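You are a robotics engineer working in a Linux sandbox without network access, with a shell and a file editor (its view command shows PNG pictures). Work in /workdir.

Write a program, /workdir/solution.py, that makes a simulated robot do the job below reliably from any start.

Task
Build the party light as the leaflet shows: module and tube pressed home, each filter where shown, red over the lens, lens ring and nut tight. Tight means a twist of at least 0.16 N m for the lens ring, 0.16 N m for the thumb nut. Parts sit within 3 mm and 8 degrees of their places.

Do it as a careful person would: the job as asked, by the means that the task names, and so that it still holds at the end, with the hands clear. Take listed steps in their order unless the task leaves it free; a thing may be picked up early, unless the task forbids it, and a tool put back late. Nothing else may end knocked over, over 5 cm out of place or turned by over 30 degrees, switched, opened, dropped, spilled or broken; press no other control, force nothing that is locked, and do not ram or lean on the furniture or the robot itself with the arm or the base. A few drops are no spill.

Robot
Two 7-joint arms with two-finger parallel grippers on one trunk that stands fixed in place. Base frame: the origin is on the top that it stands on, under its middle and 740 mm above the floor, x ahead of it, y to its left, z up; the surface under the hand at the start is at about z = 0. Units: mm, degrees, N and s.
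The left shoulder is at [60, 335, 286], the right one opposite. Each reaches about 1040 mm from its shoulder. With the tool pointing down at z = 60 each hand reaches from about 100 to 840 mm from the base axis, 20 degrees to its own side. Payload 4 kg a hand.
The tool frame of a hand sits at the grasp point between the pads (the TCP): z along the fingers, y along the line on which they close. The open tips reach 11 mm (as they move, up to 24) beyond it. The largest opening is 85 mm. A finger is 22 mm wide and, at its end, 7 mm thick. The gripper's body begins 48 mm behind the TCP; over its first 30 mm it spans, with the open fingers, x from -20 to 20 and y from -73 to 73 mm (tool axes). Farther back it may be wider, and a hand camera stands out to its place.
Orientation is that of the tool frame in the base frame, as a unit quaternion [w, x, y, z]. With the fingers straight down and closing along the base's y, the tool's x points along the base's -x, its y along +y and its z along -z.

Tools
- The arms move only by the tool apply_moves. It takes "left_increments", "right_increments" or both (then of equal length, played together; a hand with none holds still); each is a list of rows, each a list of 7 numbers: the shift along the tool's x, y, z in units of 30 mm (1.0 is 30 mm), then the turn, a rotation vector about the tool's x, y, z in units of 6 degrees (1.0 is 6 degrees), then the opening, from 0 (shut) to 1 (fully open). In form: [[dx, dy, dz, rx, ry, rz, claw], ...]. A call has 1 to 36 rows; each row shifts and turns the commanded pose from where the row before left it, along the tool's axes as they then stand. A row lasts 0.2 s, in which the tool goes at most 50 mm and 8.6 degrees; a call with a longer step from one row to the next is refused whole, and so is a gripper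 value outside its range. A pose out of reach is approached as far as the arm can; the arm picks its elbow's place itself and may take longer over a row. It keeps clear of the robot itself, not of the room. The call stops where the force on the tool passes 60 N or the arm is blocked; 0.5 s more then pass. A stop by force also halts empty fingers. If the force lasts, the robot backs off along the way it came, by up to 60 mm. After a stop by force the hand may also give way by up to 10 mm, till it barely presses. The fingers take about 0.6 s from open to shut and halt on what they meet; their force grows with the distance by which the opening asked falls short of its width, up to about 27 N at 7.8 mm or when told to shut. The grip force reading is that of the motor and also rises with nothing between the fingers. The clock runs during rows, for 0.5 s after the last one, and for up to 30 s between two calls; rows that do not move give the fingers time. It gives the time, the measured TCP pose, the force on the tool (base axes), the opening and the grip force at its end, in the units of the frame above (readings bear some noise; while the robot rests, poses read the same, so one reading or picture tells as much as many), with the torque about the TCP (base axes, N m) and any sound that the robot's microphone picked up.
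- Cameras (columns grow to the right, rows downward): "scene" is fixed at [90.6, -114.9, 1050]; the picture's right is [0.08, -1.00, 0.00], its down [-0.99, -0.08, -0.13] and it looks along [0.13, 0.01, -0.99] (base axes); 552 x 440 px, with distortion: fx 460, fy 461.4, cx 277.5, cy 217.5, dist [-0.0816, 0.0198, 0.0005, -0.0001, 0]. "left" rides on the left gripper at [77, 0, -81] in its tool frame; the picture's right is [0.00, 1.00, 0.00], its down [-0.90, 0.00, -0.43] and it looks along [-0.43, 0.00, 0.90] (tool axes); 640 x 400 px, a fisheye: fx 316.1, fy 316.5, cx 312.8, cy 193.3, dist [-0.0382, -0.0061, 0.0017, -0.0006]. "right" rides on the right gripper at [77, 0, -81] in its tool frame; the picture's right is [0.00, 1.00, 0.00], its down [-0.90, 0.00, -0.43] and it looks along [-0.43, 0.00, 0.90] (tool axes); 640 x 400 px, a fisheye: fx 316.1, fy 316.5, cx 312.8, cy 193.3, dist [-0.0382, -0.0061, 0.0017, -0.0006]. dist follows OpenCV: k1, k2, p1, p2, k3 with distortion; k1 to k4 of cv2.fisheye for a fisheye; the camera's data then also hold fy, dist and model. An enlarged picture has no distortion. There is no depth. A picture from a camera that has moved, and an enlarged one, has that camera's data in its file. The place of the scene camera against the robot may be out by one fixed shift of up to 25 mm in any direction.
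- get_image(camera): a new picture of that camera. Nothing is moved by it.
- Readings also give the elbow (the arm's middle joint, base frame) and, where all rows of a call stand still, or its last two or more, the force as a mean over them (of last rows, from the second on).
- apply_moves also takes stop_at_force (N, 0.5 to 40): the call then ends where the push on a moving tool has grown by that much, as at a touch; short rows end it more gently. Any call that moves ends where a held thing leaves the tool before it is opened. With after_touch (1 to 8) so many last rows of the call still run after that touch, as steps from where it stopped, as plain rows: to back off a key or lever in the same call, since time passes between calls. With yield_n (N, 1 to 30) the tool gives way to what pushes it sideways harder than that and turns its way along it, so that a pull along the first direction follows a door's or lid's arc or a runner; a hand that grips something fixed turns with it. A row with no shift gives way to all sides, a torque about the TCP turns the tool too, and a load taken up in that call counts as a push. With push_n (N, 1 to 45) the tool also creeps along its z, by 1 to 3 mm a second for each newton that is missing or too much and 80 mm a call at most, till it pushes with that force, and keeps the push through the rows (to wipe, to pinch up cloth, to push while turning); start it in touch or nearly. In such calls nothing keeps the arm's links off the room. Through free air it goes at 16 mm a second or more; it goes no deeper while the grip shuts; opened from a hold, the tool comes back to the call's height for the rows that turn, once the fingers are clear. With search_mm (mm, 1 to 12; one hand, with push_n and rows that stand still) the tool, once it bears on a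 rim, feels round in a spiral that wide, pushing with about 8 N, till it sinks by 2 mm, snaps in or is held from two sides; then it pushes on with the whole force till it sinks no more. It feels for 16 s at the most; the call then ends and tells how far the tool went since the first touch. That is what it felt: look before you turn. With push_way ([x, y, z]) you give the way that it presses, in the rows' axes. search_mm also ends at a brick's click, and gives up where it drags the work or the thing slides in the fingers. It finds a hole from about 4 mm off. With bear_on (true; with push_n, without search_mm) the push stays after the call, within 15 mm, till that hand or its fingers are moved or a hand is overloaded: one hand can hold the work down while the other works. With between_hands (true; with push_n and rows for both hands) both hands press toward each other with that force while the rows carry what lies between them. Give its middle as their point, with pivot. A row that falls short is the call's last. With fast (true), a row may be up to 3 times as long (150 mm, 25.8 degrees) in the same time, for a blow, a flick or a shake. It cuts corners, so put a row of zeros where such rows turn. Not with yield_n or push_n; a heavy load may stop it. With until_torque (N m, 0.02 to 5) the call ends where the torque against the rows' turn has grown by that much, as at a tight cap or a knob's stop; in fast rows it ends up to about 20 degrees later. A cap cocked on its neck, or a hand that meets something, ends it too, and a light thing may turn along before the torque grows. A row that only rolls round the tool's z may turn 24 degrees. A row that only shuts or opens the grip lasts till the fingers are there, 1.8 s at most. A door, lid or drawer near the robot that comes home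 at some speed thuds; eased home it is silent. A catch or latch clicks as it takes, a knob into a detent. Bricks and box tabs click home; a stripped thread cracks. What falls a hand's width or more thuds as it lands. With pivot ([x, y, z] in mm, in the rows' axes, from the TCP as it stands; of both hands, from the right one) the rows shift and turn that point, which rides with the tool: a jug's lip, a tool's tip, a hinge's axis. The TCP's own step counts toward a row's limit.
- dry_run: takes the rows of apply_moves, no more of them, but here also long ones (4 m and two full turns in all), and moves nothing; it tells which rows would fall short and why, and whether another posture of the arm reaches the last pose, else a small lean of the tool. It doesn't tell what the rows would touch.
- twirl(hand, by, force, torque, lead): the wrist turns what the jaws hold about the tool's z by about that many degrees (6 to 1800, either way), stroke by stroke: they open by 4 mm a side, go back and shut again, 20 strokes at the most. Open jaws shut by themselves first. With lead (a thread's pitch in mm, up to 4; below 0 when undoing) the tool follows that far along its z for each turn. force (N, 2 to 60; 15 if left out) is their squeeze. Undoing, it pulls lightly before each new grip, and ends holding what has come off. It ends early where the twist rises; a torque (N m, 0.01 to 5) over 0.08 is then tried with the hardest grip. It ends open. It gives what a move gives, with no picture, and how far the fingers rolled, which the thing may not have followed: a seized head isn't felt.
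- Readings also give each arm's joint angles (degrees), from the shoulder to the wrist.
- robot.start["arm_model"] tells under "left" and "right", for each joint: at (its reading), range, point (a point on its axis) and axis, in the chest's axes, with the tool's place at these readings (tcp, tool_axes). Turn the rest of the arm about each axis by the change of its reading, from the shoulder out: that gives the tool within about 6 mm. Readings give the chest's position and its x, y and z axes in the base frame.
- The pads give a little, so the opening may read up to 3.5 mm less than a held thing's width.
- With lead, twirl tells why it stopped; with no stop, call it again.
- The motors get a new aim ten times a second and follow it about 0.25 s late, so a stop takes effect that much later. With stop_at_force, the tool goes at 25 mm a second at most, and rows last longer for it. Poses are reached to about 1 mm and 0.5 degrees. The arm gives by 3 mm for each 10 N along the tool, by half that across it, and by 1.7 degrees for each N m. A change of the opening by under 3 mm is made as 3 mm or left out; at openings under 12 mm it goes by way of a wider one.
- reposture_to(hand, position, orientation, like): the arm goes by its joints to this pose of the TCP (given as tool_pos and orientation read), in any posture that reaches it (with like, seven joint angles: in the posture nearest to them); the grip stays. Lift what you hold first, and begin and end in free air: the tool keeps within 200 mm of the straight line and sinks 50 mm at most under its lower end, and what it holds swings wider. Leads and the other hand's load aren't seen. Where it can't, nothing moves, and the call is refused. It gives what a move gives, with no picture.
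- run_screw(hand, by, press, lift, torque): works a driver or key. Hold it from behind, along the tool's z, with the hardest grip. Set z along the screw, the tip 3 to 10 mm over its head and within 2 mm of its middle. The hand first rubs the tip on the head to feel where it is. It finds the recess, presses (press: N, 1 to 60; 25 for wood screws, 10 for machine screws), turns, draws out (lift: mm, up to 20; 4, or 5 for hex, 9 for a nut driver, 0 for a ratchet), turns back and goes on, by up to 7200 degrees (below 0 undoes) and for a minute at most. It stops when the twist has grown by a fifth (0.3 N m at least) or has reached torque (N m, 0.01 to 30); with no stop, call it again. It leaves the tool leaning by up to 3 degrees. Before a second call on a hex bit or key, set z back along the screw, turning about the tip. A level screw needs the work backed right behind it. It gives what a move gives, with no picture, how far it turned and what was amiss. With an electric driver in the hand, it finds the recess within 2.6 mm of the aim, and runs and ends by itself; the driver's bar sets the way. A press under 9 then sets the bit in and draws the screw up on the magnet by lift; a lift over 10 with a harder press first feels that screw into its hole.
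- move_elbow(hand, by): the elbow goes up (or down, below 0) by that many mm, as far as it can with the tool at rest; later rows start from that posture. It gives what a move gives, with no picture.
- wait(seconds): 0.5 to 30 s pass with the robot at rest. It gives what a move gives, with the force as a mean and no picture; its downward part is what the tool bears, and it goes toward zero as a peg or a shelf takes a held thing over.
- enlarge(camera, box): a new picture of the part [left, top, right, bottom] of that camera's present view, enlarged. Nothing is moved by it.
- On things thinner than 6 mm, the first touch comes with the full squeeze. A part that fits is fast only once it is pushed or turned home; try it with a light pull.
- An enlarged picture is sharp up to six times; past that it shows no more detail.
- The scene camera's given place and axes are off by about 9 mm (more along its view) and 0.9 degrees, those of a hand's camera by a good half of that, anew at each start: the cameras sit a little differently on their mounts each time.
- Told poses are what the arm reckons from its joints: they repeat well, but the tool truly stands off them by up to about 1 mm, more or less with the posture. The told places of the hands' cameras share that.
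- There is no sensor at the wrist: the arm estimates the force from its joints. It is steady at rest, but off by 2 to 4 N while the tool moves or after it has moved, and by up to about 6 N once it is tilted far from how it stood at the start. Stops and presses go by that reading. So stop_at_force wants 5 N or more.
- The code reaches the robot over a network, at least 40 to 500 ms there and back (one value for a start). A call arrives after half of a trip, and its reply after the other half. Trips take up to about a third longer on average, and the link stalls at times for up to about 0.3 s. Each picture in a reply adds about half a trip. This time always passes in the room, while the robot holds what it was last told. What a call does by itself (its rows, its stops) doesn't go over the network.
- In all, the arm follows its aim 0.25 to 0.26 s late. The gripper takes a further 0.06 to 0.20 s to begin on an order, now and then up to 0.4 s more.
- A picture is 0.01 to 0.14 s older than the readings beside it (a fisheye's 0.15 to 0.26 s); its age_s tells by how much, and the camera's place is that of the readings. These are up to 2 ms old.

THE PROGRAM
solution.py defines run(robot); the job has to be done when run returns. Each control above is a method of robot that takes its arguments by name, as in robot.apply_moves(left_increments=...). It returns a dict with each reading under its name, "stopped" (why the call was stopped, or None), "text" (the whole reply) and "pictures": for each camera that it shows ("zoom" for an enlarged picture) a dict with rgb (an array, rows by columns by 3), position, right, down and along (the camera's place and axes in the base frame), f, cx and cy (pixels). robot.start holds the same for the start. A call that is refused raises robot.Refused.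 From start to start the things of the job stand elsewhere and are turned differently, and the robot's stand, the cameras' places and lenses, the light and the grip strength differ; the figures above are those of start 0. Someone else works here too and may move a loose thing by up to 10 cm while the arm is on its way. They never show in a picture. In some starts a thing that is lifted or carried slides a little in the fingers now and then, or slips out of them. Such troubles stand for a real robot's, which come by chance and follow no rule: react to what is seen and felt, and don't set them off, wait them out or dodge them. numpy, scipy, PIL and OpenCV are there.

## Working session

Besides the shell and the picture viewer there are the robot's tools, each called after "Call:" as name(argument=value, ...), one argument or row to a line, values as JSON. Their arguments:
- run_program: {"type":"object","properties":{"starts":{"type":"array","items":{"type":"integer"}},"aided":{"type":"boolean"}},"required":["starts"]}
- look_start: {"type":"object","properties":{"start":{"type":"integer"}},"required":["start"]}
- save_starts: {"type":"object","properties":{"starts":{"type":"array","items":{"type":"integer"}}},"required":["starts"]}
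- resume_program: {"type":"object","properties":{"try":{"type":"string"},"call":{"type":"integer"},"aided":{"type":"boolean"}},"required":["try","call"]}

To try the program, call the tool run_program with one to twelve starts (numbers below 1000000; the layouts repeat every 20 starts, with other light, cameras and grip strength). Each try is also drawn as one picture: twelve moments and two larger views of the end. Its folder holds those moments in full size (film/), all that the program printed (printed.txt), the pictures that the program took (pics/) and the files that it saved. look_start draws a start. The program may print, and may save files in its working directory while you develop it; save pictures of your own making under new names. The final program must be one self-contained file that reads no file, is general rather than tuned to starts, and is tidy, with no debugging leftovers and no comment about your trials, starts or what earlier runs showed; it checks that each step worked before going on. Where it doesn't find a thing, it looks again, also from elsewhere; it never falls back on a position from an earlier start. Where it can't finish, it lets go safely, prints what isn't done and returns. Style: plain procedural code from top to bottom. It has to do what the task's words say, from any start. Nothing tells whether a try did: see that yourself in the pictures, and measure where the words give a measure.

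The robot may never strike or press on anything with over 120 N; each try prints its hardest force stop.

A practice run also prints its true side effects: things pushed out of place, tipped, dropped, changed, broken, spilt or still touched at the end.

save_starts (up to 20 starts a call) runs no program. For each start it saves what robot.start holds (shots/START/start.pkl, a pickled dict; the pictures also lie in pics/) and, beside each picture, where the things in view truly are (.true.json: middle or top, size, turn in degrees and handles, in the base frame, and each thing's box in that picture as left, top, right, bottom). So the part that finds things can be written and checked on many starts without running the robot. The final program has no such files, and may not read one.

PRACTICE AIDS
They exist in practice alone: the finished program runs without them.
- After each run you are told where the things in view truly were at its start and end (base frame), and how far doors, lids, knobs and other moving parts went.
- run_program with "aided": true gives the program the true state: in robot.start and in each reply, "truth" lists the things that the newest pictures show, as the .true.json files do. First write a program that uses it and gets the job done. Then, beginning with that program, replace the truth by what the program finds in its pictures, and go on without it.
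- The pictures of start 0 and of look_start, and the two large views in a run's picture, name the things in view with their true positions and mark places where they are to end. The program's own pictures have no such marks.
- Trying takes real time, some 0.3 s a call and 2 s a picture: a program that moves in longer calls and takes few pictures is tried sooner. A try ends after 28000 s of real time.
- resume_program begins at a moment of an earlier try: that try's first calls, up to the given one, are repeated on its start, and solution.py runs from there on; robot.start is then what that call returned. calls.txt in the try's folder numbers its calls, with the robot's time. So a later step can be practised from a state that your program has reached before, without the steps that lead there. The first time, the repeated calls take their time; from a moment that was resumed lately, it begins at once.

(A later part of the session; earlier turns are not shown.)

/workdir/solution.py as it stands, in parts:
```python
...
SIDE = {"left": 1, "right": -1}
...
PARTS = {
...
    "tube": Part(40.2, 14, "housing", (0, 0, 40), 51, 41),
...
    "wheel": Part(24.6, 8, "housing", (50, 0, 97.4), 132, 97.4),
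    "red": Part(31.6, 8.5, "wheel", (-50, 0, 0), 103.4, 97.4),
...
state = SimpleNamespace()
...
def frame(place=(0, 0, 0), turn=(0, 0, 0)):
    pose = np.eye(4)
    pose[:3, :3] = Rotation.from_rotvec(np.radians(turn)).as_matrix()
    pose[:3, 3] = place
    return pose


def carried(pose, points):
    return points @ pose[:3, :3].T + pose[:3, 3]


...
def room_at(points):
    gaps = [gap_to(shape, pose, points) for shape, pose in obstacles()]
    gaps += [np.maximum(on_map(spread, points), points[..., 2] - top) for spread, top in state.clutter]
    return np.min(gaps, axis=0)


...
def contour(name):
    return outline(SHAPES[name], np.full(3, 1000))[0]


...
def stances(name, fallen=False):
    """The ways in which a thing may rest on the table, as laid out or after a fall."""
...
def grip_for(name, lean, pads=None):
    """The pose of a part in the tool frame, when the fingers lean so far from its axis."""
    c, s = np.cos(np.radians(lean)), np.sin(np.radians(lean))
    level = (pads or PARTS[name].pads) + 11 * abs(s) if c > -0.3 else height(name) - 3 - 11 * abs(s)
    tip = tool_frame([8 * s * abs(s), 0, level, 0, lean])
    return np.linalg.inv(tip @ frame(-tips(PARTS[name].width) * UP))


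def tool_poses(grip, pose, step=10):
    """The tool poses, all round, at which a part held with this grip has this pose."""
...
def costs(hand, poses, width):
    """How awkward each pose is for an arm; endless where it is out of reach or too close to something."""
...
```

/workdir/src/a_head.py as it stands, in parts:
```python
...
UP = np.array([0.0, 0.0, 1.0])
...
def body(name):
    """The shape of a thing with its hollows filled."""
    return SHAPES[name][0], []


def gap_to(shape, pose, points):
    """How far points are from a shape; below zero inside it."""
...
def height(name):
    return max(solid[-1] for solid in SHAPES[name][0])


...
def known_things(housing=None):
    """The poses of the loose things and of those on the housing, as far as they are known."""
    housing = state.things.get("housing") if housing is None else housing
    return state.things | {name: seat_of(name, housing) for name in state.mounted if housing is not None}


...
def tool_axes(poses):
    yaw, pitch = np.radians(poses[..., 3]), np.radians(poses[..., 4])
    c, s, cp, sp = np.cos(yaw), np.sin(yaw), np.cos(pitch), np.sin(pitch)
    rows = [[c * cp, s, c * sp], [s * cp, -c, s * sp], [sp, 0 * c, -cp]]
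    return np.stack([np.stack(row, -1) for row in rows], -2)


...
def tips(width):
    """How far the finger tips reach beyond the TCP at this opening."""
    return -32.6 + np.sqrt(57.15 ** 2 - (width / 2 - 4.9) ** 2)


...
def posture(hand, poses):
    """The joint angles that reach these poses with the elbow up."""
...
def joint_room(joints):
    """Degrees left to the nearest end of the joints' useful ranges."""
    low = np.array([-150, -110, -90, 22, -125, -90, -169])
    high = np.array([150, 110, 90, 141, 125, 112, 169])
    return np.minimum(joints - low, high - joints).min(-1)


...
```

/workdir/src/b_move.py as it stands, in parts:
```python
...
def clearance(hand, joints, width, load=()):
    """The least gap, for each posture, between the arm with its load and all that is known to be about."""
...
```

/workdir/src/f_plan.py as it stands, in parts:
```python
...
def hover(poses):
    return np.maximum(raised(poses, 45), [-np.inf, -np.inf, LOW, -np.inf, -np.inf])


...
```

```bash
cd /workdir; cat > dev/mc.py <<'EOF'
import sys,os,pickle,time,glob
sys.path.insert(0,'/workdir');os.chdir('/tmp')
from solution import *
import solution as S
rng=np.random.default_rng(1)
def load(f):
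    d=pickle.load(open(f,'rb'));vars(state).update(dict(blocked=dict.fromkeys(SIDE,0))|d['state'])
    state.setbacks=0
    for h in SIDE: state.parking[h]=np.array([60,630*SIDE[h],350,90*SIDE[h],0.])
    return d['step'][1]
def cases(k=3):
    seen=set()
    for f in sorted(glob.glob('/workdir/runs/04[468]_*/s_mount_*.pkl')):
        lay=int(f.split('start')[1].split('/')[0])%20;n=f.split('_')[-1][:-4]
        if (lay,n) in seen: continue
        seen.add((lay,n));load(f);p0=state.things.pop(n)
        for kind in ('move','drop'):
            got=0
            for _ in range(200):
                r=rng.uniform(50,100) if kind=='move' else rng.uniform(0,150);a=rng.uniform(0,6.28)
                if kind=='move' or n=='wheel': P=frame((r*np.cos(a),r*np.sin(a),0))@p0
                else:
                    u=rng.random();st=stances(n,True);w=st[0] if u<.45 else st[1] if u<.7 else st[2+rng.integers(24)]
                    P=frame(np.r_[p0[:2,3]+r*np.array([np.cos(a),np.sin(a)]),0])@w
                pts=carried(P,contour(n)[::3])
                if room_at(pts).min()>(8 if kind=='move' else 1) and pts[:,0].min()>-110:
                    yield f,n,kind,P;got+=1
                    if got==k:break
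def ok(n,P,leans,spare=12,pads=None):
    for h in SIDE:
        for lean in leans:
            if costs(h,tool_poses(grip_for(n,lean,pads),P),PARTS[n].width+spare).min()<np.inf: return True
    return False
if __name__=='__main__':
    out=[];tot={'move':0,'drop':0}
    for f,n,kind,P in cases():
        state.things[n]=P;tot[kind]+=1
        t=90-90*round(P[2,2])
        cur={0:range(-40,41,10),90:[s*(45+e) for s in(1,-1) for e in range(-20,21,10)],180:[s*(135+e) for s in(1,-1) for e in range(-20,21,10)]}[t]
        if n=='module' and t==90: cur=list(cur)+[s*(90+e) for s in(1,-1) for e in range(-40,41,10)]
        if not ok(n,P,sorted(cur,key=abs)): out.append((f,n,kind,P,t));print(f.split('/')[3],n,kind,t,P[:2,3],flush=True)
        state.things.pop(n)
    print(tot,len(out));pickle.dump(out,open('/workdir/dev/hard.pkl','wb'))
EOF
time python3 dev/mc.py | tail -90
```

```text
044_start10 module drop 90 [ 27.2 149.3]
044_start10 red drop 90 [ 150.2 -296.5]
044_start10 red drop 90 [ 213.  -372.6]
044_start11 red drop 90 [393.2 120.5]
044_start11 red drop 90 [405.3  84.5]
044_start11 yellow drop 90 [76.8  6.7]
044_start12 green drop 90 [395.3 232.2]
044_start12 module move 90 [263.5 217.3]
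044_start12 nut drop 90 [245.2 248.4]
044_start12 red drop 90 [116.6 -11.5]
044_start12 red drop 90 [ 50.2 -57.4]
044_start12 yellow move 0 [86.8 10.1]
044_start15 blue drop 90 [ 354.1 -115.9]
044_start15 module drop 90 [ 157.2 -141.4]
044_start15 red drop 90 [ 157.5 -202.8]
044_start15 tube drop 90 [200.5 160.1]
044_start15 yellow drop 90 [ 221.8 -170.1]
044_start16 blue drop 90 [ 540.5 -415.1]
044_start16 green drop 90 [ 437.3 -142.9]
044_start16 nut drop 90 [ 243.2 -325.3]
044_start22 blue drop 90 [ 157.  -298.3]
044_start22 ring drop 90 [175.7 162.3]
044_start22 ring drop 90 [221.6  35. ]
044_start29 blue drop 0 [138.8 -68.6]
044_start29 green drop 90 [413.2 112.6]
044_start29 red drop 90 [ 134.3 -361.7]
044_start4 blue drop 90 [  12.7 -253.5]
044_start4 nut drop 90 [496.1  31.1]
044_start5 module move 90 [545.3 273.3]
044_start5 yellow drop 90 [ 83.7 -14.4]
046_start1 module drop 90 [328.9 -50.9]
046_start10 blue drop 90 [  77.4 -118.6]
046_start10 blue drop 180 [ -3.4 -74.7]
046_start10 yellow drop 90 [  16.3 -486. ]
046_start10 yellow drop 90 [ -14.1 -494.1]
046_start14 blue drop 90 [383.8   7.9]
046_start14 module move 90 [139.4 -84.3]
046_start14 nut drop 90 [263.8 282.4]
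046_start14 tube drop 90 [ -20.  -116.5]
046_start17 green drop 90 [39.7 97.4]
046_start17 green drop 90 [ 88.8 243.9]
046_start17 red drop 90 [112.4 -76.6]
046_start17 yellow drop 90 [193.1   2. ]
046_start18 module move 90 [260.6 316.8]
046_start19 module move 90 [197.3 -44.6]
046_start3 green drop 90 [380.2 353.2]
046_start6 blue drop 90 [190.1 -44.2]
046_start6 blue drop 90 [ 255.2 -141.5]
046_start6 green drop 90 [16.7 77.1]
046_start6 green drop 0 [-13.6 270. ]
046_start6 red drop 90 [ 171.6 -329.5]
046_start6 red drop 90 [ 185.2 -237.6]
046_start6 ring drop 90 [459.4  64.6]
046_start6 ring drop 90 [382.3 -51.5]
046_start7 red drop 90 [   4.4 -256.6]
046_start7 yellow drop 90 [ 149.6 -176.4]
046_start7 yellow drop 90 [  12.9 -178. ]
{'move': 540, 'drop': 540} 57
real	0m18.391s
user	0m16.649s
sys	0m0.859s
```

```bash
cd /workdir; cat > dev/mc2.py <<'EOF'
import sys;sys.path.insert(0,'/workdir/dev')
from mc import *
def generic(n,P,spare,lift=0,least=3,rm=2):
    c=carried(P,np.array([0,0,height(n)/2]));pts=carried(P,contour(n))
    yaw,pitch=[a.ravel() for a in np.meshgrid(np.arange(0,360,10),np.arange(-60,61,10))]
    best=-99
    for h in SIDE:
        for y in range(0,360,10):
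            ax=np.array([np.sin(np.radians(y)),-np.cos(np.radians(y)),0]);e=pts@ax;w=e.max()-e.min()
            poses=np.array([[0,0,0,y,p] for p in range(-60,61,10)],float);A=tool_axes(poses);s=np.sin(np.radians(poses[:,4]))
            tip=np.r_[c[:2],0]+ax*((e.max()+e.min())/2-c@ax)+np.outer(np.maximum(pts[:,2].max()/2-4+lift,3)+11*abs(s)*0+np.maximum(0,11*abs(s)+3-(pts[:,2].max()/2-4+lift)),UP)
            poses[:,:3]=tip-A[:,:,2]*tips(w)
            j=posture(h,poses);room=np.minimum(joint_room(j),joint_room(posture(h,hover(poses))))>rm
            if room.any(): best=max(best,clearance(h,j[room],w+spare).max())
    return best
if __name__=='__main__':
  hard=pickle.load(open('/workdir/dev/hard.pkl','rb'))
  hard+=[('/workdir/runs/048_start32/s_mount_red.pkl','red','move',frame((-26.5,-72.4,0)),0)]
  fits=[];fh=open('/workdir/runs/048_start25/fits.pkl','rb')
  while 1:
    try:fits.append(pickle.load(fh))
    except EOFError:break
  hard+=[('/workdir/runs/048_start25/s_mount_yellow.pkl','yellow','drop',max([x for x in fits if x['id']==49],key=lambda x:x['q'])['out'],90)]
  pickle.dump(hard,open('/workdir/dev/hard2.pkl','wb'))
  for f,n,kind,P,t in hard:
    load(f);state.things[n]=P
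    wide=[s*(t+e) for s in(1,-1) for e in range(-60,61,10)]
    near=min((gap_to(body(k),p,carried(P,contour(n))).min(),k) for k,p in known_things().items() if k!=n)
    print(f.split('/')[3],n,kind,t,P[:2,3],'B',int(ok(n,P,wide)),'C',int(ok(n,P,wide,6)),'D %.0f %.0f %.0f'%(generic(n,P,10),generic(n,P,6),generic(n,P,6,3,rm=-3)),'near %.0f %s'%near)
EOF
time python3 dev/mc2.py
```

```text
044_start10 module drop 90 [ 27.2 149.3] B 0 C 0 D 16 12 16 near 174 tube
044_start10 red drop 90 [ 150.2 -296.5] B 0 C 0 D 4 4 8 near 19 housing
044_start10 red drop 90 [ 213.  -372.6] B 1 C 1 D 16 11 13 near 74 housing
044_start11 red drop 90 [393.2 120.5] B 1 C 1 D 15 10 13 near 17 housing
044_start11 red drop 90 [405.3  84.5] B 1 C 1 D 15 11 12 near 32 housing
044_start11 yellow drop 90 [76.8  6.7] B 1 C 1 D 16 10 13 near 129 green
044_start12 green drop 90 [395.3 232.2] B 1 C 1 D 16 11 13 near 125 housing
044_start12 module move 90 [263.5 217.3] B 0 C 1 D 18 14 15 near 16 nut
044_start12 nut drop 90 [245.2 248.4] B 1 C 1 D 16 12 14 near 88 housing
044_start12 red drop 90 [116.6 -11.5] B 0 C 0 D 10 6 9 near 4 housing
044_start12 red drop 90 [ 50.2 -57.4] B 0 C 0 D 5 5 5 near 6 blue
044_start12 yellow move 0 [86.8 10.1] B 0 C 0 D 1 1 1 near 35 housing
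044_start15 blue drop 90 [ 354.1 -115.9] B 1 C 1 D 16 10 12 near 33 housing
044_start15 module drop 90 [ 157.2 -141.4] B 0 C 0 D 17 12 12 near 2 housing
044_start15 red drop 90 [ 157.5 -202.8] B 1 C 1 D 14 10 11 near 24 housing
044_start15 tube drop 90 [200.5 160.1] B 1 C 1 D 19 12 13 near 89 green
044_start15 yellow drop 90 [ 221.8 -170.1] B 1 C 1 D 14 11 11 near 5 housing
044_start16 blue drop 90 [ 540.5 -415.1] B 1 C 1 D 17 12 12 near 63 housing
044_start16 green drop 90 [ 437.3 -142.9] B 1 C 1 D 17 12 13 near 166 nut
044_start16 nut drop 90 [ 243.2 -325.3] B 1 C 1 D 17 12 14 near 124 housing
044_start22 blue drop 90 [ 157.  -298.3] B 1 C 1 D 16 11 13 near 238 nut
044_start22 ring drop 90 [175.7 162.3] B 1 C 1 D 17 14 14 near 117 housing
044_start22 ring drop 90 [221.6  35. ] B 1 C 1 D 17 13 14 near 9 housing
044_start29 blue drop 0 [138.8 -68.6] B 0 C 0 D 3 3 3 near 11 housing
044_start29 green drop 90 [413.2 112.6] B 1 C 1 D 16 11 13 near 104 housing
044_start29 red drop 90 [ 134.3 -361.7] B 0 C 0 D 14 13 11 near 12 yellow
044_start4 blue drop 90 [  12.7 -253.5] B 0 C 0 D 13 9 11 near 227 housing
044_start4 nut drop 90 [496.1  31.1] B 0 C 0 D 14 9 10 near 140 housing
044_start5 module move 90 [545.3 273.3] B 0 C 0 D 16 14 15 near 145 housing
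044_start5 yellow drop 90 [ 83.7 -14.4] B 1 C 1 D 16 11 12 near 166 wheel
046_start1 module drop 90 [328.9 -50.9] B 0 C 0 D 18 14 14 near 11 housing
046_start10 blue drop 90 [  77.4 -118.6] B 1 C 1 D 15 10 11 near 88 wheel
046_start10 blue drop 180 [ -3.4 -74.7] B 1 C 1 D 13 13 13 near 176 wheel
046_start10 yellow drop 90 [  16.3 -486. ] B 0 C 0 D 13 9 11 near 238 housing
046_start10 yellow drop 90 [ -14.1 -494.1] B 0 C 0 D 13 9 11 near 251 housing
046_start14 blue drop 90 [383.8   7.9] B 1 C 1 D 16 11 13 near 26 housing
046_start14 module move 90 [139.4 -84.3] B 0 C 0 D 17 14 14 near 21 tube
046_start14 nut drop 90 [263.8 282.4] B 1 C 1 D 17 12 14 near 312 wheel
046_start14 tube drop 90 [ -20.  -116.5] B 0 C 0 D 13 10 10 near 199 housing
046_start17 green drop 90 [39.7 97.4] B 0 C 0 D 15 11 12 near 292 wheel
046_start17 green drop 90 [ 88.8 243.9] B 0 C 0 D 14 9 11 near 281 housing
046_start17 red drop 90 [112.4 -76.6] B 1 C 1 D 16 11 13 near 148 yellow
046_start17 yellow drop 90 [193.1   2. ] B 1 C 1 D 16 11 13 near 32 blue
046_start18 module move 90 [260.6 316.8] B 0 C 0 D 18 13 13 near 10 ring
046_start19 module move 90 [197.3 -44.6] B 0 C 0 D 15 10 13 near 15 housing
046_start3 green drop 90 [380.2 353.2] B 1 C 1 D 16 11 12 near 108 housing
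046_start6 blue drop 90 [190.1 -44.2] B 0 C 0 D 14 9 10 near 5 housing
046_start6 blue drop 90 [ 255.2 -141.5] B 1 C 1 D 15 10 12 near 85 wheel
046_start6 green drop 90 [16.7 77.1] B 0 C 0 D 14 9 10 near 81 housing
046_start6 green drop 0 [-13.6 270. ] B 1 C 1 D 4 4 4 near 144 housing
046_start6 red drop 90 [ 171.6 -329.5] B 0 C 0 D 14 10 11 near 214 blue
046_start6 red drop 90 [ 185.2 -237.6] B 1 C 1 D 17 12 12 near 135 blue
046_start6 ring drop 90 [459.4  64.6] B 1 C 1 D 17 14 14 near 81 yellow
046_start6 ring drop 90 [382.3 -51.5] B 1 C 1 D 17 14 14 near 4 yellow
046_start7 red drop 90 [   4.4 -256.6] B 0 C 0 D 8 7 8 near 67 yellow
046_start7 yellow drop 90 [ 149.6 -176.4] B 1 C 1 D 14 9 11 near 10 housing
046_start7 yellow drop 90 [  12.9 -178. ] B 1 C 1 D 16 11 13 near 167 housing
048_start32 red move 0 [-26.5 -72.4] B 0 C 0 D -1 1 1 near 73 blue
048_start25 yellow drop 90 [204.3 -45.3] B 1 C 1 D 17 11 13 near 34 housing
real	0m34.220s
user	0m34.191s
sys	0m0.180s
```

```bash
cd /workdir; ls; wc -l src/*.py dev/*.py; cat src/a_head.py src/b_move.py
```

```text
__pycache__
dev
old
pics
runs
shots
solution.py
src
start0
   249 src/a_head.py
   190 src/b_move.py
   182 src/c_see.py
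    85 src/d_find.py
   194 src/e_scan.py
   128 src/f_plan.py
   421 src/g_act.py
     3 dev/blob.py
    63 dev/bundle.py
    30 dev/cstat.py
    14 dev/d1.py
    22 dev/d2.py
    23 dev/d3.py
     9 dev/d4.py
    10 dev/d5.py
    13 dev/drops.py
    19 dev/e1.py
    10 dev/e2.py
    56 dev/e3.py
     7 dev/e4.py
    12 dev/e5.py
     3 dev/ed.py
    20 dev/grid.py
    16 dev/leaf.py
   145 dev/lib0.py
    99 dev/log.py
     9 dev/m1.py
    31 dev/m2.py
    12 dev/m3.py
    43 dev/mc.py
    29 dev/mc2.py
    35 dev/meas.py
    28 dev/mock.py
    12 dev/mont.py
    13 dev/ortho.py
     4 dev/pk.py
     9 dev/show.py
    11 dev/t1.py
     9 dev/t10.py
    17 dev/t2.py
    17 dev/t3.py
     8 dev/t4.py
     7 dev/t5.py
    10 dev/t6.py
    23 dev/t7.py
    11 dev/t8.py
    14 dev/t9.py
    11 dev/tt.py
    39 dev/vz.py
    39 dev/x0.py
    26 dev/x1.py
    43 dev/x2.py
    18 dev/x3.py
    12 dev/x3b.py
    11 dev/x4.py
     1 dev/x5.py
    20 dev/x6.py
     3 dev/xb.py
  2598 total
"""Builds the party light: module, tube, lens ring, wheel, four filters, thumb nut.

The hand cameras find each part by its colours and then fit its edges. A part is
measured on the table, again in the fingers and again when it has been let go.
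Lengths are in mm and angles in degrees. A tool pose is (x, y, z, yaw, pitch):
yaw is the heading of the camera's side, and pitch leans the fingers that way.
The pose of a thing is a 4 x 4 matrix with its origin at the foot of its axis.
"""
import re
from collections import namedtuple
from contextlib import suppress
from functools import cache
from operator import itemgetter
from types import SimpleNamespace

import cv2
import numpy as np
from scipy.ndimage import distance_transform_edt
from scipy.spatial.transform import Rotation

UP = np.array([0.0, 0.0, 1.0])
SIDE = {"left": 1, "right": -1}
OTHER = {"left": "right", "right": "left"}
UPPER_ARM, FOREARM, WRIST = 420.8, 314.4, 309.5
LOW, HIGH, BOUNDS = 190, 350, 820

# A shape is (solids, hollows). Each of them is a drum (x, y, radius, foot, top)
# or a box (x, y, half length, half width, foot, top).
SPOKES = [(50, 0), (0, 50), (-50, 0), (0, -50)]
FILTER = ([(0, 0, 13, 0, 6), (0, 0, 15.6, 6, 17)], [(0, 0, 11.7, 14.8, 17), (0, 0, 10.7, 0, 5.8)])
SHAPES = {
    "housing": (
        [(38, 0, 79.2, 59.4, 0, 40), (0, 0, 16.45, 40, 50.7), (50, 0, 12.75, 40, 46.4),
         (50, 0, 6.95, 46.4, 97.4), (50, 0, 4, 4, 97.4, 111.7), (50, 0, 2.9, 111.7, 132)]
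        + [(38 + x, y, 2.4, 40, 40) for x in (71, -71) for y in (51, -51)],
        [(0, 0, 7.2, 41, 50.7)],
    ),
    "module": ([(0, 0, 7, 0, 9), (0, 0, 11.4, 9, 27)], []),
    "tube": (
        [(0, 0, 20, 0, 34.1), (0, 0, 17.7, 34.1, 42)] + [(0, 0, 20, z, z + 1) for z in (20, 24, 28)],
        [(0, 0, 15.5, 0, 42), (0, 0, 16.7, 0, 33)],
    ),
    "ring": ([(0, 0, 21.75, 0, 16)], [(0, 0, 15, 14, 16), (0, 0, 19.7, 0, 10), (0, 0, 14.9, 10, 10)]),
    "wheel": (
        [(0, 0, 71.7, 0, 6), (0, 0, 12.25, 6, 24)],
        [(x, y, 13.6, 0, 6) for x, y in SPOKES] + [(0, 0, 4.4, 4.4, 0, 24)],
    ),
    "red": FILTER, "yellow": FILTER, "blue": FILTER, "green": FILTER,
    "nut": ([(0, 0, 8.7, 0, 5), (0, 0, 14.05, 5, 16)], [(0, 0, 3.5, 0, 16)]),
}

# A part's width in the fingers and how far above its foot they end; what it is mounted on, and where;
# the heights of its foot on the rim of that place and when it has been set in; the turn that its thread takes.
Part = namedtuple("Part", "width pads base seat rim rest thread", defaults=[0])
PARTS = {
    "module": Part(22.8, 11, "housing", (0, 0, 41.5), 52, 42.5),
    "tube": Part(40.2, 14, "housing", (0, 0, 40), 51, 41),
    "ring": Part(43.8, 4, "housing", (0, 0, 74), 82, 78.2, 900),
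    "wheel": Part(24.6, 8, "housing", (50, 0, 97.4), 132, 97.4),
    "red": Part(31.6, 8.5, "wheel", (-50, 0, 0), 103.4, 97.4),
    "yellow": Part(31.6, 8.5, "wheel", (0, 50, 0), 103.4, 97.4),
    "blue": Part(31.6, 8.5, "wheel", (50, 0, 0), 103.4, 97.4),
    "green": Part(31.6, 8.5, "wheel", (0, -50, 0), 103.4, 97.4),
    "nut": Part(28.2, 4, "wheel", (0, 0, 24), 132, 127, 2160),
}
PUSH_FITS, FILTERS = ("module", "tube"), ("red", "yellow", "blue", "green")
SPARE = 12

state = SimpleNamespace()


class Trouble(Exception):
    """A step did not go as planned."""


# ---------------------------------------------------------------- geometry

def frame(place=(0, 0, 0), turn=(0, 0, 0)):
    pose = np.eye(4)
    pose[:3, :3] = Rotation.from_rotvec(np.radians(turn)).as_matrix()
    pose[:3, 3] = place
    return pose


def carried(pose, points):
    return points @ pose[:3, :3].T + pose[:3, 3]


def local(pose, points):
    return (points - pose[:3, 3]) @ pose[:3, :3]


def heading(vector):
    return np.degrees(np.arctan2(vector[..., 1], vector[..., 0]))


def wrapped(angle):
    return (angle + 180) % 360 - 180


def length(vector):
    return np.linalg.norm(vector, axis=-1)


def circle(radius, count):
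    angle = np.linspace(0, 2 * np.pi, count, endpoint=False)
    return radius * np.c_[np.cos(angle), np.sin(angle), 0 * angle]


def gap_to_solid(solid, points):
    x, y, z = points[..., 0] - solid[0], points[..., 1] - solid[1], points[..., 2]
    if len(solid) == 5:
        sideways = np.hypot(x, y) - solid[2]
    else:
        sideways = np.maximum(abs(x) - solid[2], abs(y) - solid[3])
    return np.maximum(sideways, np.maximum(solid[-2] - z, z - solid[-1]))


def body(name):
    """The shape of a thing with its hollows filled."""
    return SHAPES[name][0], []


def gap_to(shape, pose, points):
    """How far points are from a shape; below zero inside it."""
    points = local(pose, points)
    gap = np.min([gap_to_solid(solid, points) for solid in shape[0]], axis=0)
    for *outline, foot, top in shape[1]:
        gap = np.maximum(gap, -gap_to_solid((*outline, foot - 0.3, top + 0.3), points))
    return gap


def height(name):
    return max(solid[-1] for solid in SHAPES[name][0])


def seat_of(name, housing=None):
    """Where a part belongs; the wheel is taken as it stands within its play."""
    if name == "housing":
        return state.things[name] if housing is None else housing
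    pose = seat_of(PARTS[name].base, housing) @ frame(PARTS[name].seat)
    return pose @ state.play if name == "wheel" else pose


def rest_of(name):
    """Where a part comes to rest when it is put in, before any pressing or screwing."""
    pose = seat_of(name)
    pose[2, 3] = PARTS[name].rest
    return pose


def known_things(housing=None):
    """The poses of the loose things and of those on the housing, as far as they are known."""
    housing = state.things.get("housing") if housing is None else housing
    return state.things | {name: seat_of(name, housing) for name in state.mounted if housing is not None}


# ---------------------------------------------------------------- the arms

def tool_axes(poses):
    yaw, pitch = np.radians(poses[..., 3]), np.radians(poses[..., 4])
    c, s, cp, sp = np.cos(yaw), np.sin(yaw), np.cos(pitch), np.sin(pitch)
    rows = [[c * cp, s, c * sp], [s * cp, -c, s * sp], [sp, 0 * c, -cp]]
    return np.stack([np.stack(row, -1) for row in rows], -2)


def tool_frame(pose):
    result = frame(pose[:3])
    result[:3, :3] = tool_axes(np.asarray(pose, float))
    return result


def raised(pose, by):
    return pose + np.array([0, 0, by, 0, 0])


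def tips(width):
    """How far the finger tips reach beyond the TCP at this opening."""
    return -32.6 + np.sqrt(57.15 ** 2 - (width / 2 - 4.9) ** 2)


def shoulder(hand):
    return np.array([60.0, 330.0 * SIDE[hand], 286.0])


def posture(hand, poses):
    """The joint angles that reach these poses with the elbow up."""
    axes = tool_axes(poses)
    along = axes[..., 2]
    reach = poses[..., :3] - WRIST * along - shoulder(hand)
    span, swing = length(reach), np.radians(heading(reach))

    def corner(a, b, opposite):
        return np.arccos(np.clip((a * a + b * b - opposite ** 2) / (2 * a * b), -1, 1))

    def about(axis, a, b):
        return np.arctan2(np.sum(np.cross(a, b) * axis, -1), np.sum(a * b, -1))

    bend = np.pi - corner(UPPER_ARM, FOREARM, span)
    lean = np.arccos(reach[..., 2] / span) - corner(UPPER_ARM, span, FOREARM)
    outward = np.stack([np.cos(swing), np.sin(swing), 0 * swing], -1)
    fore = outward * np.sin(lean + bend)[..., None] + UP * np.cos(lean + bend)[..., None]
    hinge = np.cross(fore, along)
    side = SIDE[hand]
    joints = [-side * swing, lean, 0 * lean, bend, side * about(fore, np.cross(UP, outward), hinge),
              np.arccos(np.clip(np.sum(fore * along, -1), -1, 1)),
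              side * about(along, hinge, -axes[..., 1])]
    return np.degrees(np.stack(joints, -1))


def arm_chain(hand, joints):
    """Shoulder, elbow, wrist and TCP for rows of joint angles, and the tool's axes."""
    rolls = joints[:, ::2] * SIDE[hand] * [-1, 1, 1, 1] + [0, 0, 0, 180]
    turn, places = Rotation.identity(), [shoulder(hand) + 0 * joints[:, :3]]
    for i, link in enumerate((UPPER_ARM, FOREARM, WRIST)):
        turn = turn * Rotation.from_euler("ZY", np.c_[rolls[:, i], joints[:, 2 * i + 1]], degrees=True)
        places.append(places[-1] + turn.apply(link * UP))
    return np.stack(places, 1), (turn * Rotation.from_rotvec(rolls[:, 3:] * UP, degrees=True)).as_matrix()


def joint_room(joints):
    """Degrees left to the nearest end of the joints' useful ranges."""
    low = np.array([-150, -110, -90, 22, -125, -90, -169])
    high = np.array([150, 110, 90, 141, 125, 112, 169])
    return np.minimum(joints - low, high - joints).min(-1)


def arm_balls(hand, joints, width, load=()):
    """Balls that cover load, hand and forearm: their middles, radii, and a weight for each one's gap."""
    half, end = width / 2, tips(width)
    pairs = [(7.5, half + 3.6, end - 3.6, 3.6, 3), (5.5, half + 6, end - 14, 6, 3),
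             (5, half + 7, end - 28, 7, 2), (8, half + 9, end - 44, 9, 2), (4, half + 24, end - 52, 10, 1),
             (0, 18, -68, 22, 1), (0, 52, -70, 22, 1)]
    balls = [(i * x, j * y, z, r, w) for x, y, z, r, w in pairs for i in {1, -1 if x else 1} for j in (1, -1)]
    balls += [(x, j * y, z, r, 1) for x, y, z, r in [(81, 10, -98, 24), (57, 22, -150, 34)] for j in (1, -1)]
    balls += [(-40, 0, -102, 26, 1)] + [(0, 0, -z, 46, 1) for z in range(110, 311, 40)]
    balls = np.array(balls + [(*point, 0, 1) for point in load], float)
    places, axes = arm_chain(hand, joints)
    middles = places[:, 3:] + balls[:, :3] @ axes.transpose(0, 2, 1)
    forearm = places[:, 2:3] + np.linspace(0.2, 1, 5)[:, None] * (places[:, 1:2] - places[:, 2:3])
    return np.concatenate([middles, forearm], 1), np.r_[balls[:, 3], [55] * 5], np.r_[balls[:, 4], [1] * 5]


def fingers(width):
    """The two fingers as a shape in the tool frame, a little larger than they are."""
    half, end = width / 2, tips(width)
    steps = [(4, 11.5, 4.3, end - 39, end + 0.5), (11, 12, 6, end - 45, end - 5),
             (17, 15, 17, end - 90, end - 30)]
    return [(0, j * (half + y), hx, hy, low, high) for y, hx, hy, low, high in steps for j in (1, -1)], []


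# ---------------------------------------------------------------- room and routes

def obstacles():
    stand = [(0, 0, 52, 0, 90), (-10, 0, 86, 28, 80, 103), (-88, 0, 102, 30, 0, 450)]
    stand += [(*shoulder(hand)[:2], 55, 0, 345) for hand in SIDE]
    stand += [(0, side * (BOUNDS + 500), 2000, 500, -100, 2000) for side in SIDE.values()]
    easel, wall = [(70, 0, 70, 222, 0, 315)], [(705, 0, 500, 2000, -100, 2000)]
    things = [(body(name), pose) for name, pose in [*known_things().items(), *state.coming]]
    return [((stand, []), np.eye(4)), ((easel, []), state.leaflet @ frame(turn=(0, 30, 0))),
            ((wall, []), state.leaflet)] + things


def room_at(points):
    gaps = [gap_to(shape, pose, points) for shape, pose in obstacles()]
    gaps += [np.maximum(on_map(spread, points), points[..., 2] - top) for spread, top in state.clutter]
    return np.min(gaps, axis=0)


def holds(hand):
    return state.held is not None and state.held.hand == hand


def clearance(hand, joints, width, load=()):
    """The least gap, for each posture, between the arm with its load and all that is known to be about."""
    middles, radii, weights = arm_balls(hand, joints, width, load)
    chain = arm_chain(OTHER[hand], posture(OTHER[hand], state.parking[OTHER[hand]])[None])[0][0]
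    spine = np.concatenate([np.linspace(a, b, 6) for a, b in zip(chain, chain[1:])])
    other_arm = (length(middles[:, :, None] - spine) - np.repeat([65, 65, 95], 6)).min(-1)
    table = middles[..., 2] + 5 * (weights - 1)
    return ((np.min([table, room_at(middles), other_arm], axis=0) - radii) * weights).min(-1)


def lifts(hand, pose):
    """The postures straight above a pose from which the arm may swing."""
    poses = np.array([raised(pose, z - pose[2]) for z in np.arange(max(pose[2], LOW), max(pose[2], 440) + 1, 50)])
    joints = posture(hand, poses)
    return [tuple(row) for row in joints[:max(1, np.cumprod(joint_room(joints) > -2).sum())]]


def folds(joints, way):
    """Detours by postures with the arm drawn in, here or swung on this way, each with its cost."""
    return [(0, [])] + [(25 + ahead / 2, [(joints[0] + way * ahead, lean, 0, bend, 0, 180 - lean - bend, joints[6])])
                        for lean, bend in ((-2, 100), (18, 72)) for ahead in (0, 25, 50)]


def route(hand, goal):
    """The shortest clear chain of postures from above the hand to above a goal, or None."""
    width = state.opening[hand] or state.read[hand + "_width"]
    load = carried(state.held.pose, contour(state.held.name)[::8]) if holds(hand) else ()

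    @cache
    def is_clear(a, b):
        gaps = clearance(hand, np.linspace(a, b, 40), width, load)
        return gaps.min() > np.clip(gaps[[0, -1]].min() - 3, 0, 20)

    firsts, lasts = lifts(hand, state.aim[hand]), lifts(hand, goal)
    onward = np.sign(lasts[0][0] - firsts[0][0])
    chains = [(6 * (i + j) + cost + more, [first, *early, *late, last])
              for cost, early in folds(firsts[0], onward) for more, late in folds(lasts[0], -onward)
              for i, first in enumerate(firsts) for j, last in enumerate(lasts)]
    for _, chain in sorted(chains):
        if all(is_clear(a, b) for a, b in zip(chain, chain[1:])):
            return np.array(chain)
    return None


# ---------------------------------------------------------------- moving

def note(reply):
    """Keeps a reply's readings. A push fit is fast from its snap until it pops."""
    state.read.update({key: value for key, value in reply.items() if key != "pictures"})
    for sound in re.findall("snap|pop", " ".join(re.findall("heard.*", reply["text"]))):
        state.fast = sound == "snap"
    return reply


def measured_frame(hand):
    w, x, y, z = state.read[hand + "_orientation"]
    pose = frame(state.read[hand + "_tool_pos"])
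    pose[:3, :3] = Rotation.from_quat([x, y, z, w]).as_matrix()
    return pose


def as_pose(tool):
    return np.r_[tool[:3, 3], heading(tool[:3, 1]) + 90, np.degrees(np.arctan2(tool[2, 0], -tool[2, 2]))]


def measured(hand):
    return as_pose(measured_frame(hand))


def set_aim(hand, tool):
    state.command[hand], state.aim[hand] = tool, as_pose(tool)


def play(hand, rows, **options):
    """Sends rows of steps and openings. Tells whether the touch or twist that was asked for ended them."""
    for first in range(0, len(rows), 36):
        part = np.round(np.array(rows[first:first + 36]) / (30, 30, 30, 6, 6, 6, 85), 7).tolist()
        reply = note(state.robot.apply_moves(**{hand + "_increments": part}, **options))
        why = reply["stopped"] or "out of reach" * ("out of reach" in reply["text"])
        if "as much as was asked" in why:
            set_aim(hand, tool_frame(raised(state.aim[hand], measured(hand)[2] - state.aim[hand][2])))
            return True
        if why:
            set_aim(hand, measured_frame(hand))
            if "until_torque" in options and re.search("torque grew|left the tool", why):
                return "torque grew" in why
            raise Trouble(f"the {hand} arm stopped: {why}")
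    return False


def follow(hand, goals, rest=0, step=45, turn=8, **options):
    """Goes straight from one tool frame to the next, by at most so many mm and degrees a row."""
    rows = []
    for goal in goals:
        change = np.linalg.inv(state.command[hand]) @ goal
        shift, spin = change[:3, 3], Rotation.from_matrix(change[:3, :3]).as_rotvec(degrees=True)
        count = int(np.ceil(max(length(shift) / step, length(spin) / turn, 1)))
        rows += [[*shift @ frame(turn=spin * k / count)[:3, :3] / count, *spin / count, state.opening[hand]]
                 for k in range(count)]
        set_aim(hand, goal)
    return play(hand, rows + [[0] * 6 + [state.opening[hand]]] * rest, **options)


def go(hand, goal, **options):
    return follow(hand, [tool_frame(goal)], **options)


def roll(hand, by, shift, **options):
    """Shifts an upright hand a little along its own axes, and then turns it about the vertical."""
    return follow(hand, [state.command[hand] @ frame(shift, -angle * UP) for angle in (0, by)], **options)


def set_opening(hand, *widths):
    state.opening[hand] = widths[-1]
    play(hand, [[0] * 6 + [width] for width in widths])


def frames_of(hand, joints):
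    places, axes = arm_chain(hand, joints)
    return [frame(place, Rotation.from_matrix(turn).as_rotvec(degrees=True)) for place, turn in zip(places[:, 3], axes)]


def swing(hand, start, end):
    """Goes from one posture to another by the joints or, if the robot declines, along the same way by rows."""
    legs = np.linspace(start, end, int(max(abs(end - start)[[0, 4, 5]]) // 80) + 2)
    for before, joints in zip(legs, legs[1:]):
        way = frames_of(hand, np.linspace(before, joints, 9)[1:])
        x, y, z, w = Rotation.from_matrix(way[-1][:3, :3]).as_quat().tolist()
        try:
            reply = note(state.robot.reposture_to(hand=hand, position=way[-1][:3, 3].tolist(),
                                                  orientation=[w, x, y, z], like=joints.tolist()))
        except state.robot.Refused:
            follow(hand, way)
            continue
        set_aim(hand, measured_frame(hand) if reply["stopped"] else way[-1])
        if reply["stopped"]:
            raise Trouble(f"the {hand} arm stopped: {reply['stopped']}")


def travel(hand, goal, rest=2):
    """Straight up, over, and straight down, with the other arm parked."""
    if not state.parked[OTHER[hand]]:
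        park(OTHER[hand])
    chain = route(hand, goal)
    if chain is None:
        state.blocked[hand] += 1
        raise Trouble(f"no clear way for the {hand} arm")
    state.parked[hand] = False
    rise = frames_of(hand, chain[:1])[0][2, 3] - state.aim[hand][2]
    if rise > 1:
        go(hand, raised(state.aim[hand], rise))
    for joints in chain[1:]:
        swing(hand, np.array(state.read[hand + "_joint angles"]), joints)
    go(hand, goal, rest=rest)


def park(hand):
    """Takes an arm out of the way, to its own side."""
    for angle in sorted(range(-60, 141, 10), key=lambda angle: abs(angle - 88)):
        yaw = SIDE[hand] * angle
        place = np.r_[carried(frame(shoulder(hand), (0, 0, yaw)), np.array([300, 0, 0]))[:2], HIGH, yaw, 0]
        if clearance(hand, posture(hand, place[None]), 85)[0] > 40 and route(hand, place) is not None:
            travel(hand, place, rest=0)
            state.parking[hand], state.parked[hand] = place, True
            return
    raise Trouble(f"no place to park the {hand} arm")
```

```bash
cd /workdir; cat src/f_plan.py
```

```text
# ---------------------------------------------------------------- choosing grips

def grip_for(name, lean, pads=None):
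    """The pose of a part in the tool frame, when the fingers lean so far from its axis."""
    c, s = np.cos(np.radians(lean)), np.sin(np.radians(lean))
    level = (pads or PARTS[name].pads) + 11 * abs(s) if c > -0.3 else height(name) - 3 - 11 * abs(s)
    tip = tool_frame([8 * s * abs(s), 0, level, 0, lean])
    return np.linalg.inv(tip @ frame(-tips(PARTS[name].width) * UP))


def tool_poses(grip, pose, step=10):
    """The tool poses, all round, at which a part held with this grip has this pose."""
    lean = np.degrees(np.arctan2(grip[0, 2], -grip[2, 2]))
    if abs(pose[2, 2]) > 0.7:
        spin = heading((tool_frame([0, 0, 0, 0, lean]) @ grip)[:3, 0])
        yaws = heading(pose[:3, 0]) - spin + np.arange(0, 360, step)
    else:
        yaws = heading(pose[:3, 2]) + np.array([0, 180])
    ahead = pose[0, 2] * np.cos(np.radians(yaws)) + pose[1, 2] * np.sin(np.radians(yaws))
    poses = np.c_[np.zeros((len(yaws), 3)), yaws, wrapped(lean - np.degrees(np.arctan2(ahead, pose[2, 2])))]
    poses[:, :3] = pose[:3, 3] - tool_axes(poses) @ grip[:3, 3]
    return poses


def nearest_yaw(poses, yaw):
    return poses[np.argmin(abs(wrapped(poses[:, 3] - yaw)))]


def hover(poses):
    return np.maximum(raised(poses, 45), [-np.inf, -np.inf, LOW, -np.inf, -np.inf])


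def costs(hand, poses, width):
    """How awkward each pose is for an arm; endless where it is out of reach or too close to something."""
    joints = posture(hand, poses)
    room = np.minimum(joint_room(joints), joint_room(posture(hand, hover(poses))))
    gap, usable = np.zeros(len(poses)), (room > 2) & (abs(poses[:, 4]) < 70)
    if usable.any():
        gap[usable] = clearance(hand, joints[usable], width)
    cost = abs(poses[:, 4]) - 2.5 * np.minimum(gap, 16) - np.minimum(room, 20) + 40 * state.blocked[hand]
    return np.where(gap > 3, cost + state.dice.normal(0, 6 * state.setbacks, len(poses)), np.inf)


def placing_costs(hand, name, poses, goal):
    """On the housing the camera is best kept above the fingers and on the side away from the shaft."""
    cost = costs(hand, poses, PARTS[name].width + SPARE)
    if goal[2, 3] > 30:
        cost += np.maximum(-poses[:, 4], 0)
        way = goal[:3, 3] - carried(state.things["housing"], np.array([50, 0, 0]))
        way = way if length(way[:2]) > 20 else -state.things["housing"][:3, 0]
        cost += abs(wrapped(poses[:, 3] - heading(way))) * (0.3 if name == "wheel" else 0.08)
    return cost


def plan_move(name, pose, goal):
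    """The cost, hand, grip and tool pose for taking a part so that it can be put at the goal."""
    best = (np.inf, None, None, None)
    tilts = 90 - 90 * np.round([pose[2, 2], goal[2, 2]])
    extras = range(-40, 41, 10) if tilts[0] == tilts[1] else range(-20, 21, 10)
    for hand in SIDE:
        for lean in {wrapped(sign * (tilts.mean() + extra)) for sign in (1, -1) for extra in extras}:
            grip = grip_for(name, lean)
            takes, puts = tool_poses(grip, pose), tool_poses(grip, goal)
            taking = costs(hand, takes, PARTS[name].width + SPARE)
            if taking.min() < np.inf:
                putting = placing_costs(hand, name, puts, goal)
                total = taking + (np.tile(putting.reshape(4, 9).min(0), 4) if name == "wheel" else putting.min())
                best = min(best, (total.min() + 10 * state.parked[hand], hand, grip, takes[total.argmin()]),
                           key=itemgetter(0))
    return best


def plan_placing(goal):
    """The cost and the tool pose for putting the held part at a goal."""
    held = state.held
    poses = tool_poses(held.pose, goal, 90 if held.name == "wheel" else 10)
    cost = placing_costs(held.hand, held.name, poses, goal)
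    return cost.min(), poses[cost.argmin()]


def free_spots(name):
    """Places on the table with room for a part, the nearest to the housing first."""
    spots, need = GRID[::10, ::10].reshape(-1, 3), PARTS[name].width / 2 + 45 + 60 * (name == "wheel")
    spots = spots[(room_at(spots + 5 * UP) > need) & (on_map(state.space, spots) > need)]
    spots = spots[length((spots - seat_of("wheel")[:3, 3])[:, :2]) > 150]
    return spots[np.argsort(length(spots - state.things["housing"][:3, 3]))]


def way_station(name):
    """Where to put a part down so that the next grip can take it to its place."""
    tilt = state.held.pose[2, 2] if state.held else -state.things[name][2, 2]
    options, stands = [], name != "module" and tilt < 0.3
    for spot in free_spots(name)[:60]:
        for stance in (stances(name) if name == "wheel" or stands else lying(name))[::2]:
            station = frame(spot) @ stance
            first = plan_placing(station)[0] if state.held else plan_move(name, state.things[name], station)[0]
            if first < np.inf:
                options.append((first + 2 * min(plan_move(name, station, rest_of(name))[0], 500), station))
        if sum(cost < 500 for cost, _ in options) >= 8:
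            break
    if not options:
        raise Trouble(f"cannot reach the {name}")
    return min(options, key=itemgetter(0))[1]


def gets_shut_in(name):
    """Whether a part on the table will be out of reach once the wheel is on."""
    state.coming = [("wheel", seat_of("wheel"))]
    cost = plan_move(name, state.things[name], rest_of(name))[0]
    state.coming = []
    return cost == np.inf


def screwing_range(name):
    """A hand, the pose at which its strokes begin, and how far it can turn clockwise from there."""
    poses, options = tool_poses(grip_for(name, 0), seat_of(name) @ frame(1 * UP))[::-1], []
    for hand in SIDE:
        usable = np.tile(costs(hand, poses, PARTS[name].width + 10) < np.inf, 2)
        for first in range(36):
            sweep = 10 * np.cumprod(usable[first:first + 18]).sum() - 10
            options.append((min(sweep, 110) + sweep / 20 - 15 * state.parked[hand] - 40 * state.blocked[hand],
                            hand, poses[first], sweep))
    _, hand, pose, sweep = max(options, key=itemgetter(0))
    if sweep < 40:
        raise Trouble(f"no room to turn the {name}")
    return hand, pose, sweep
```

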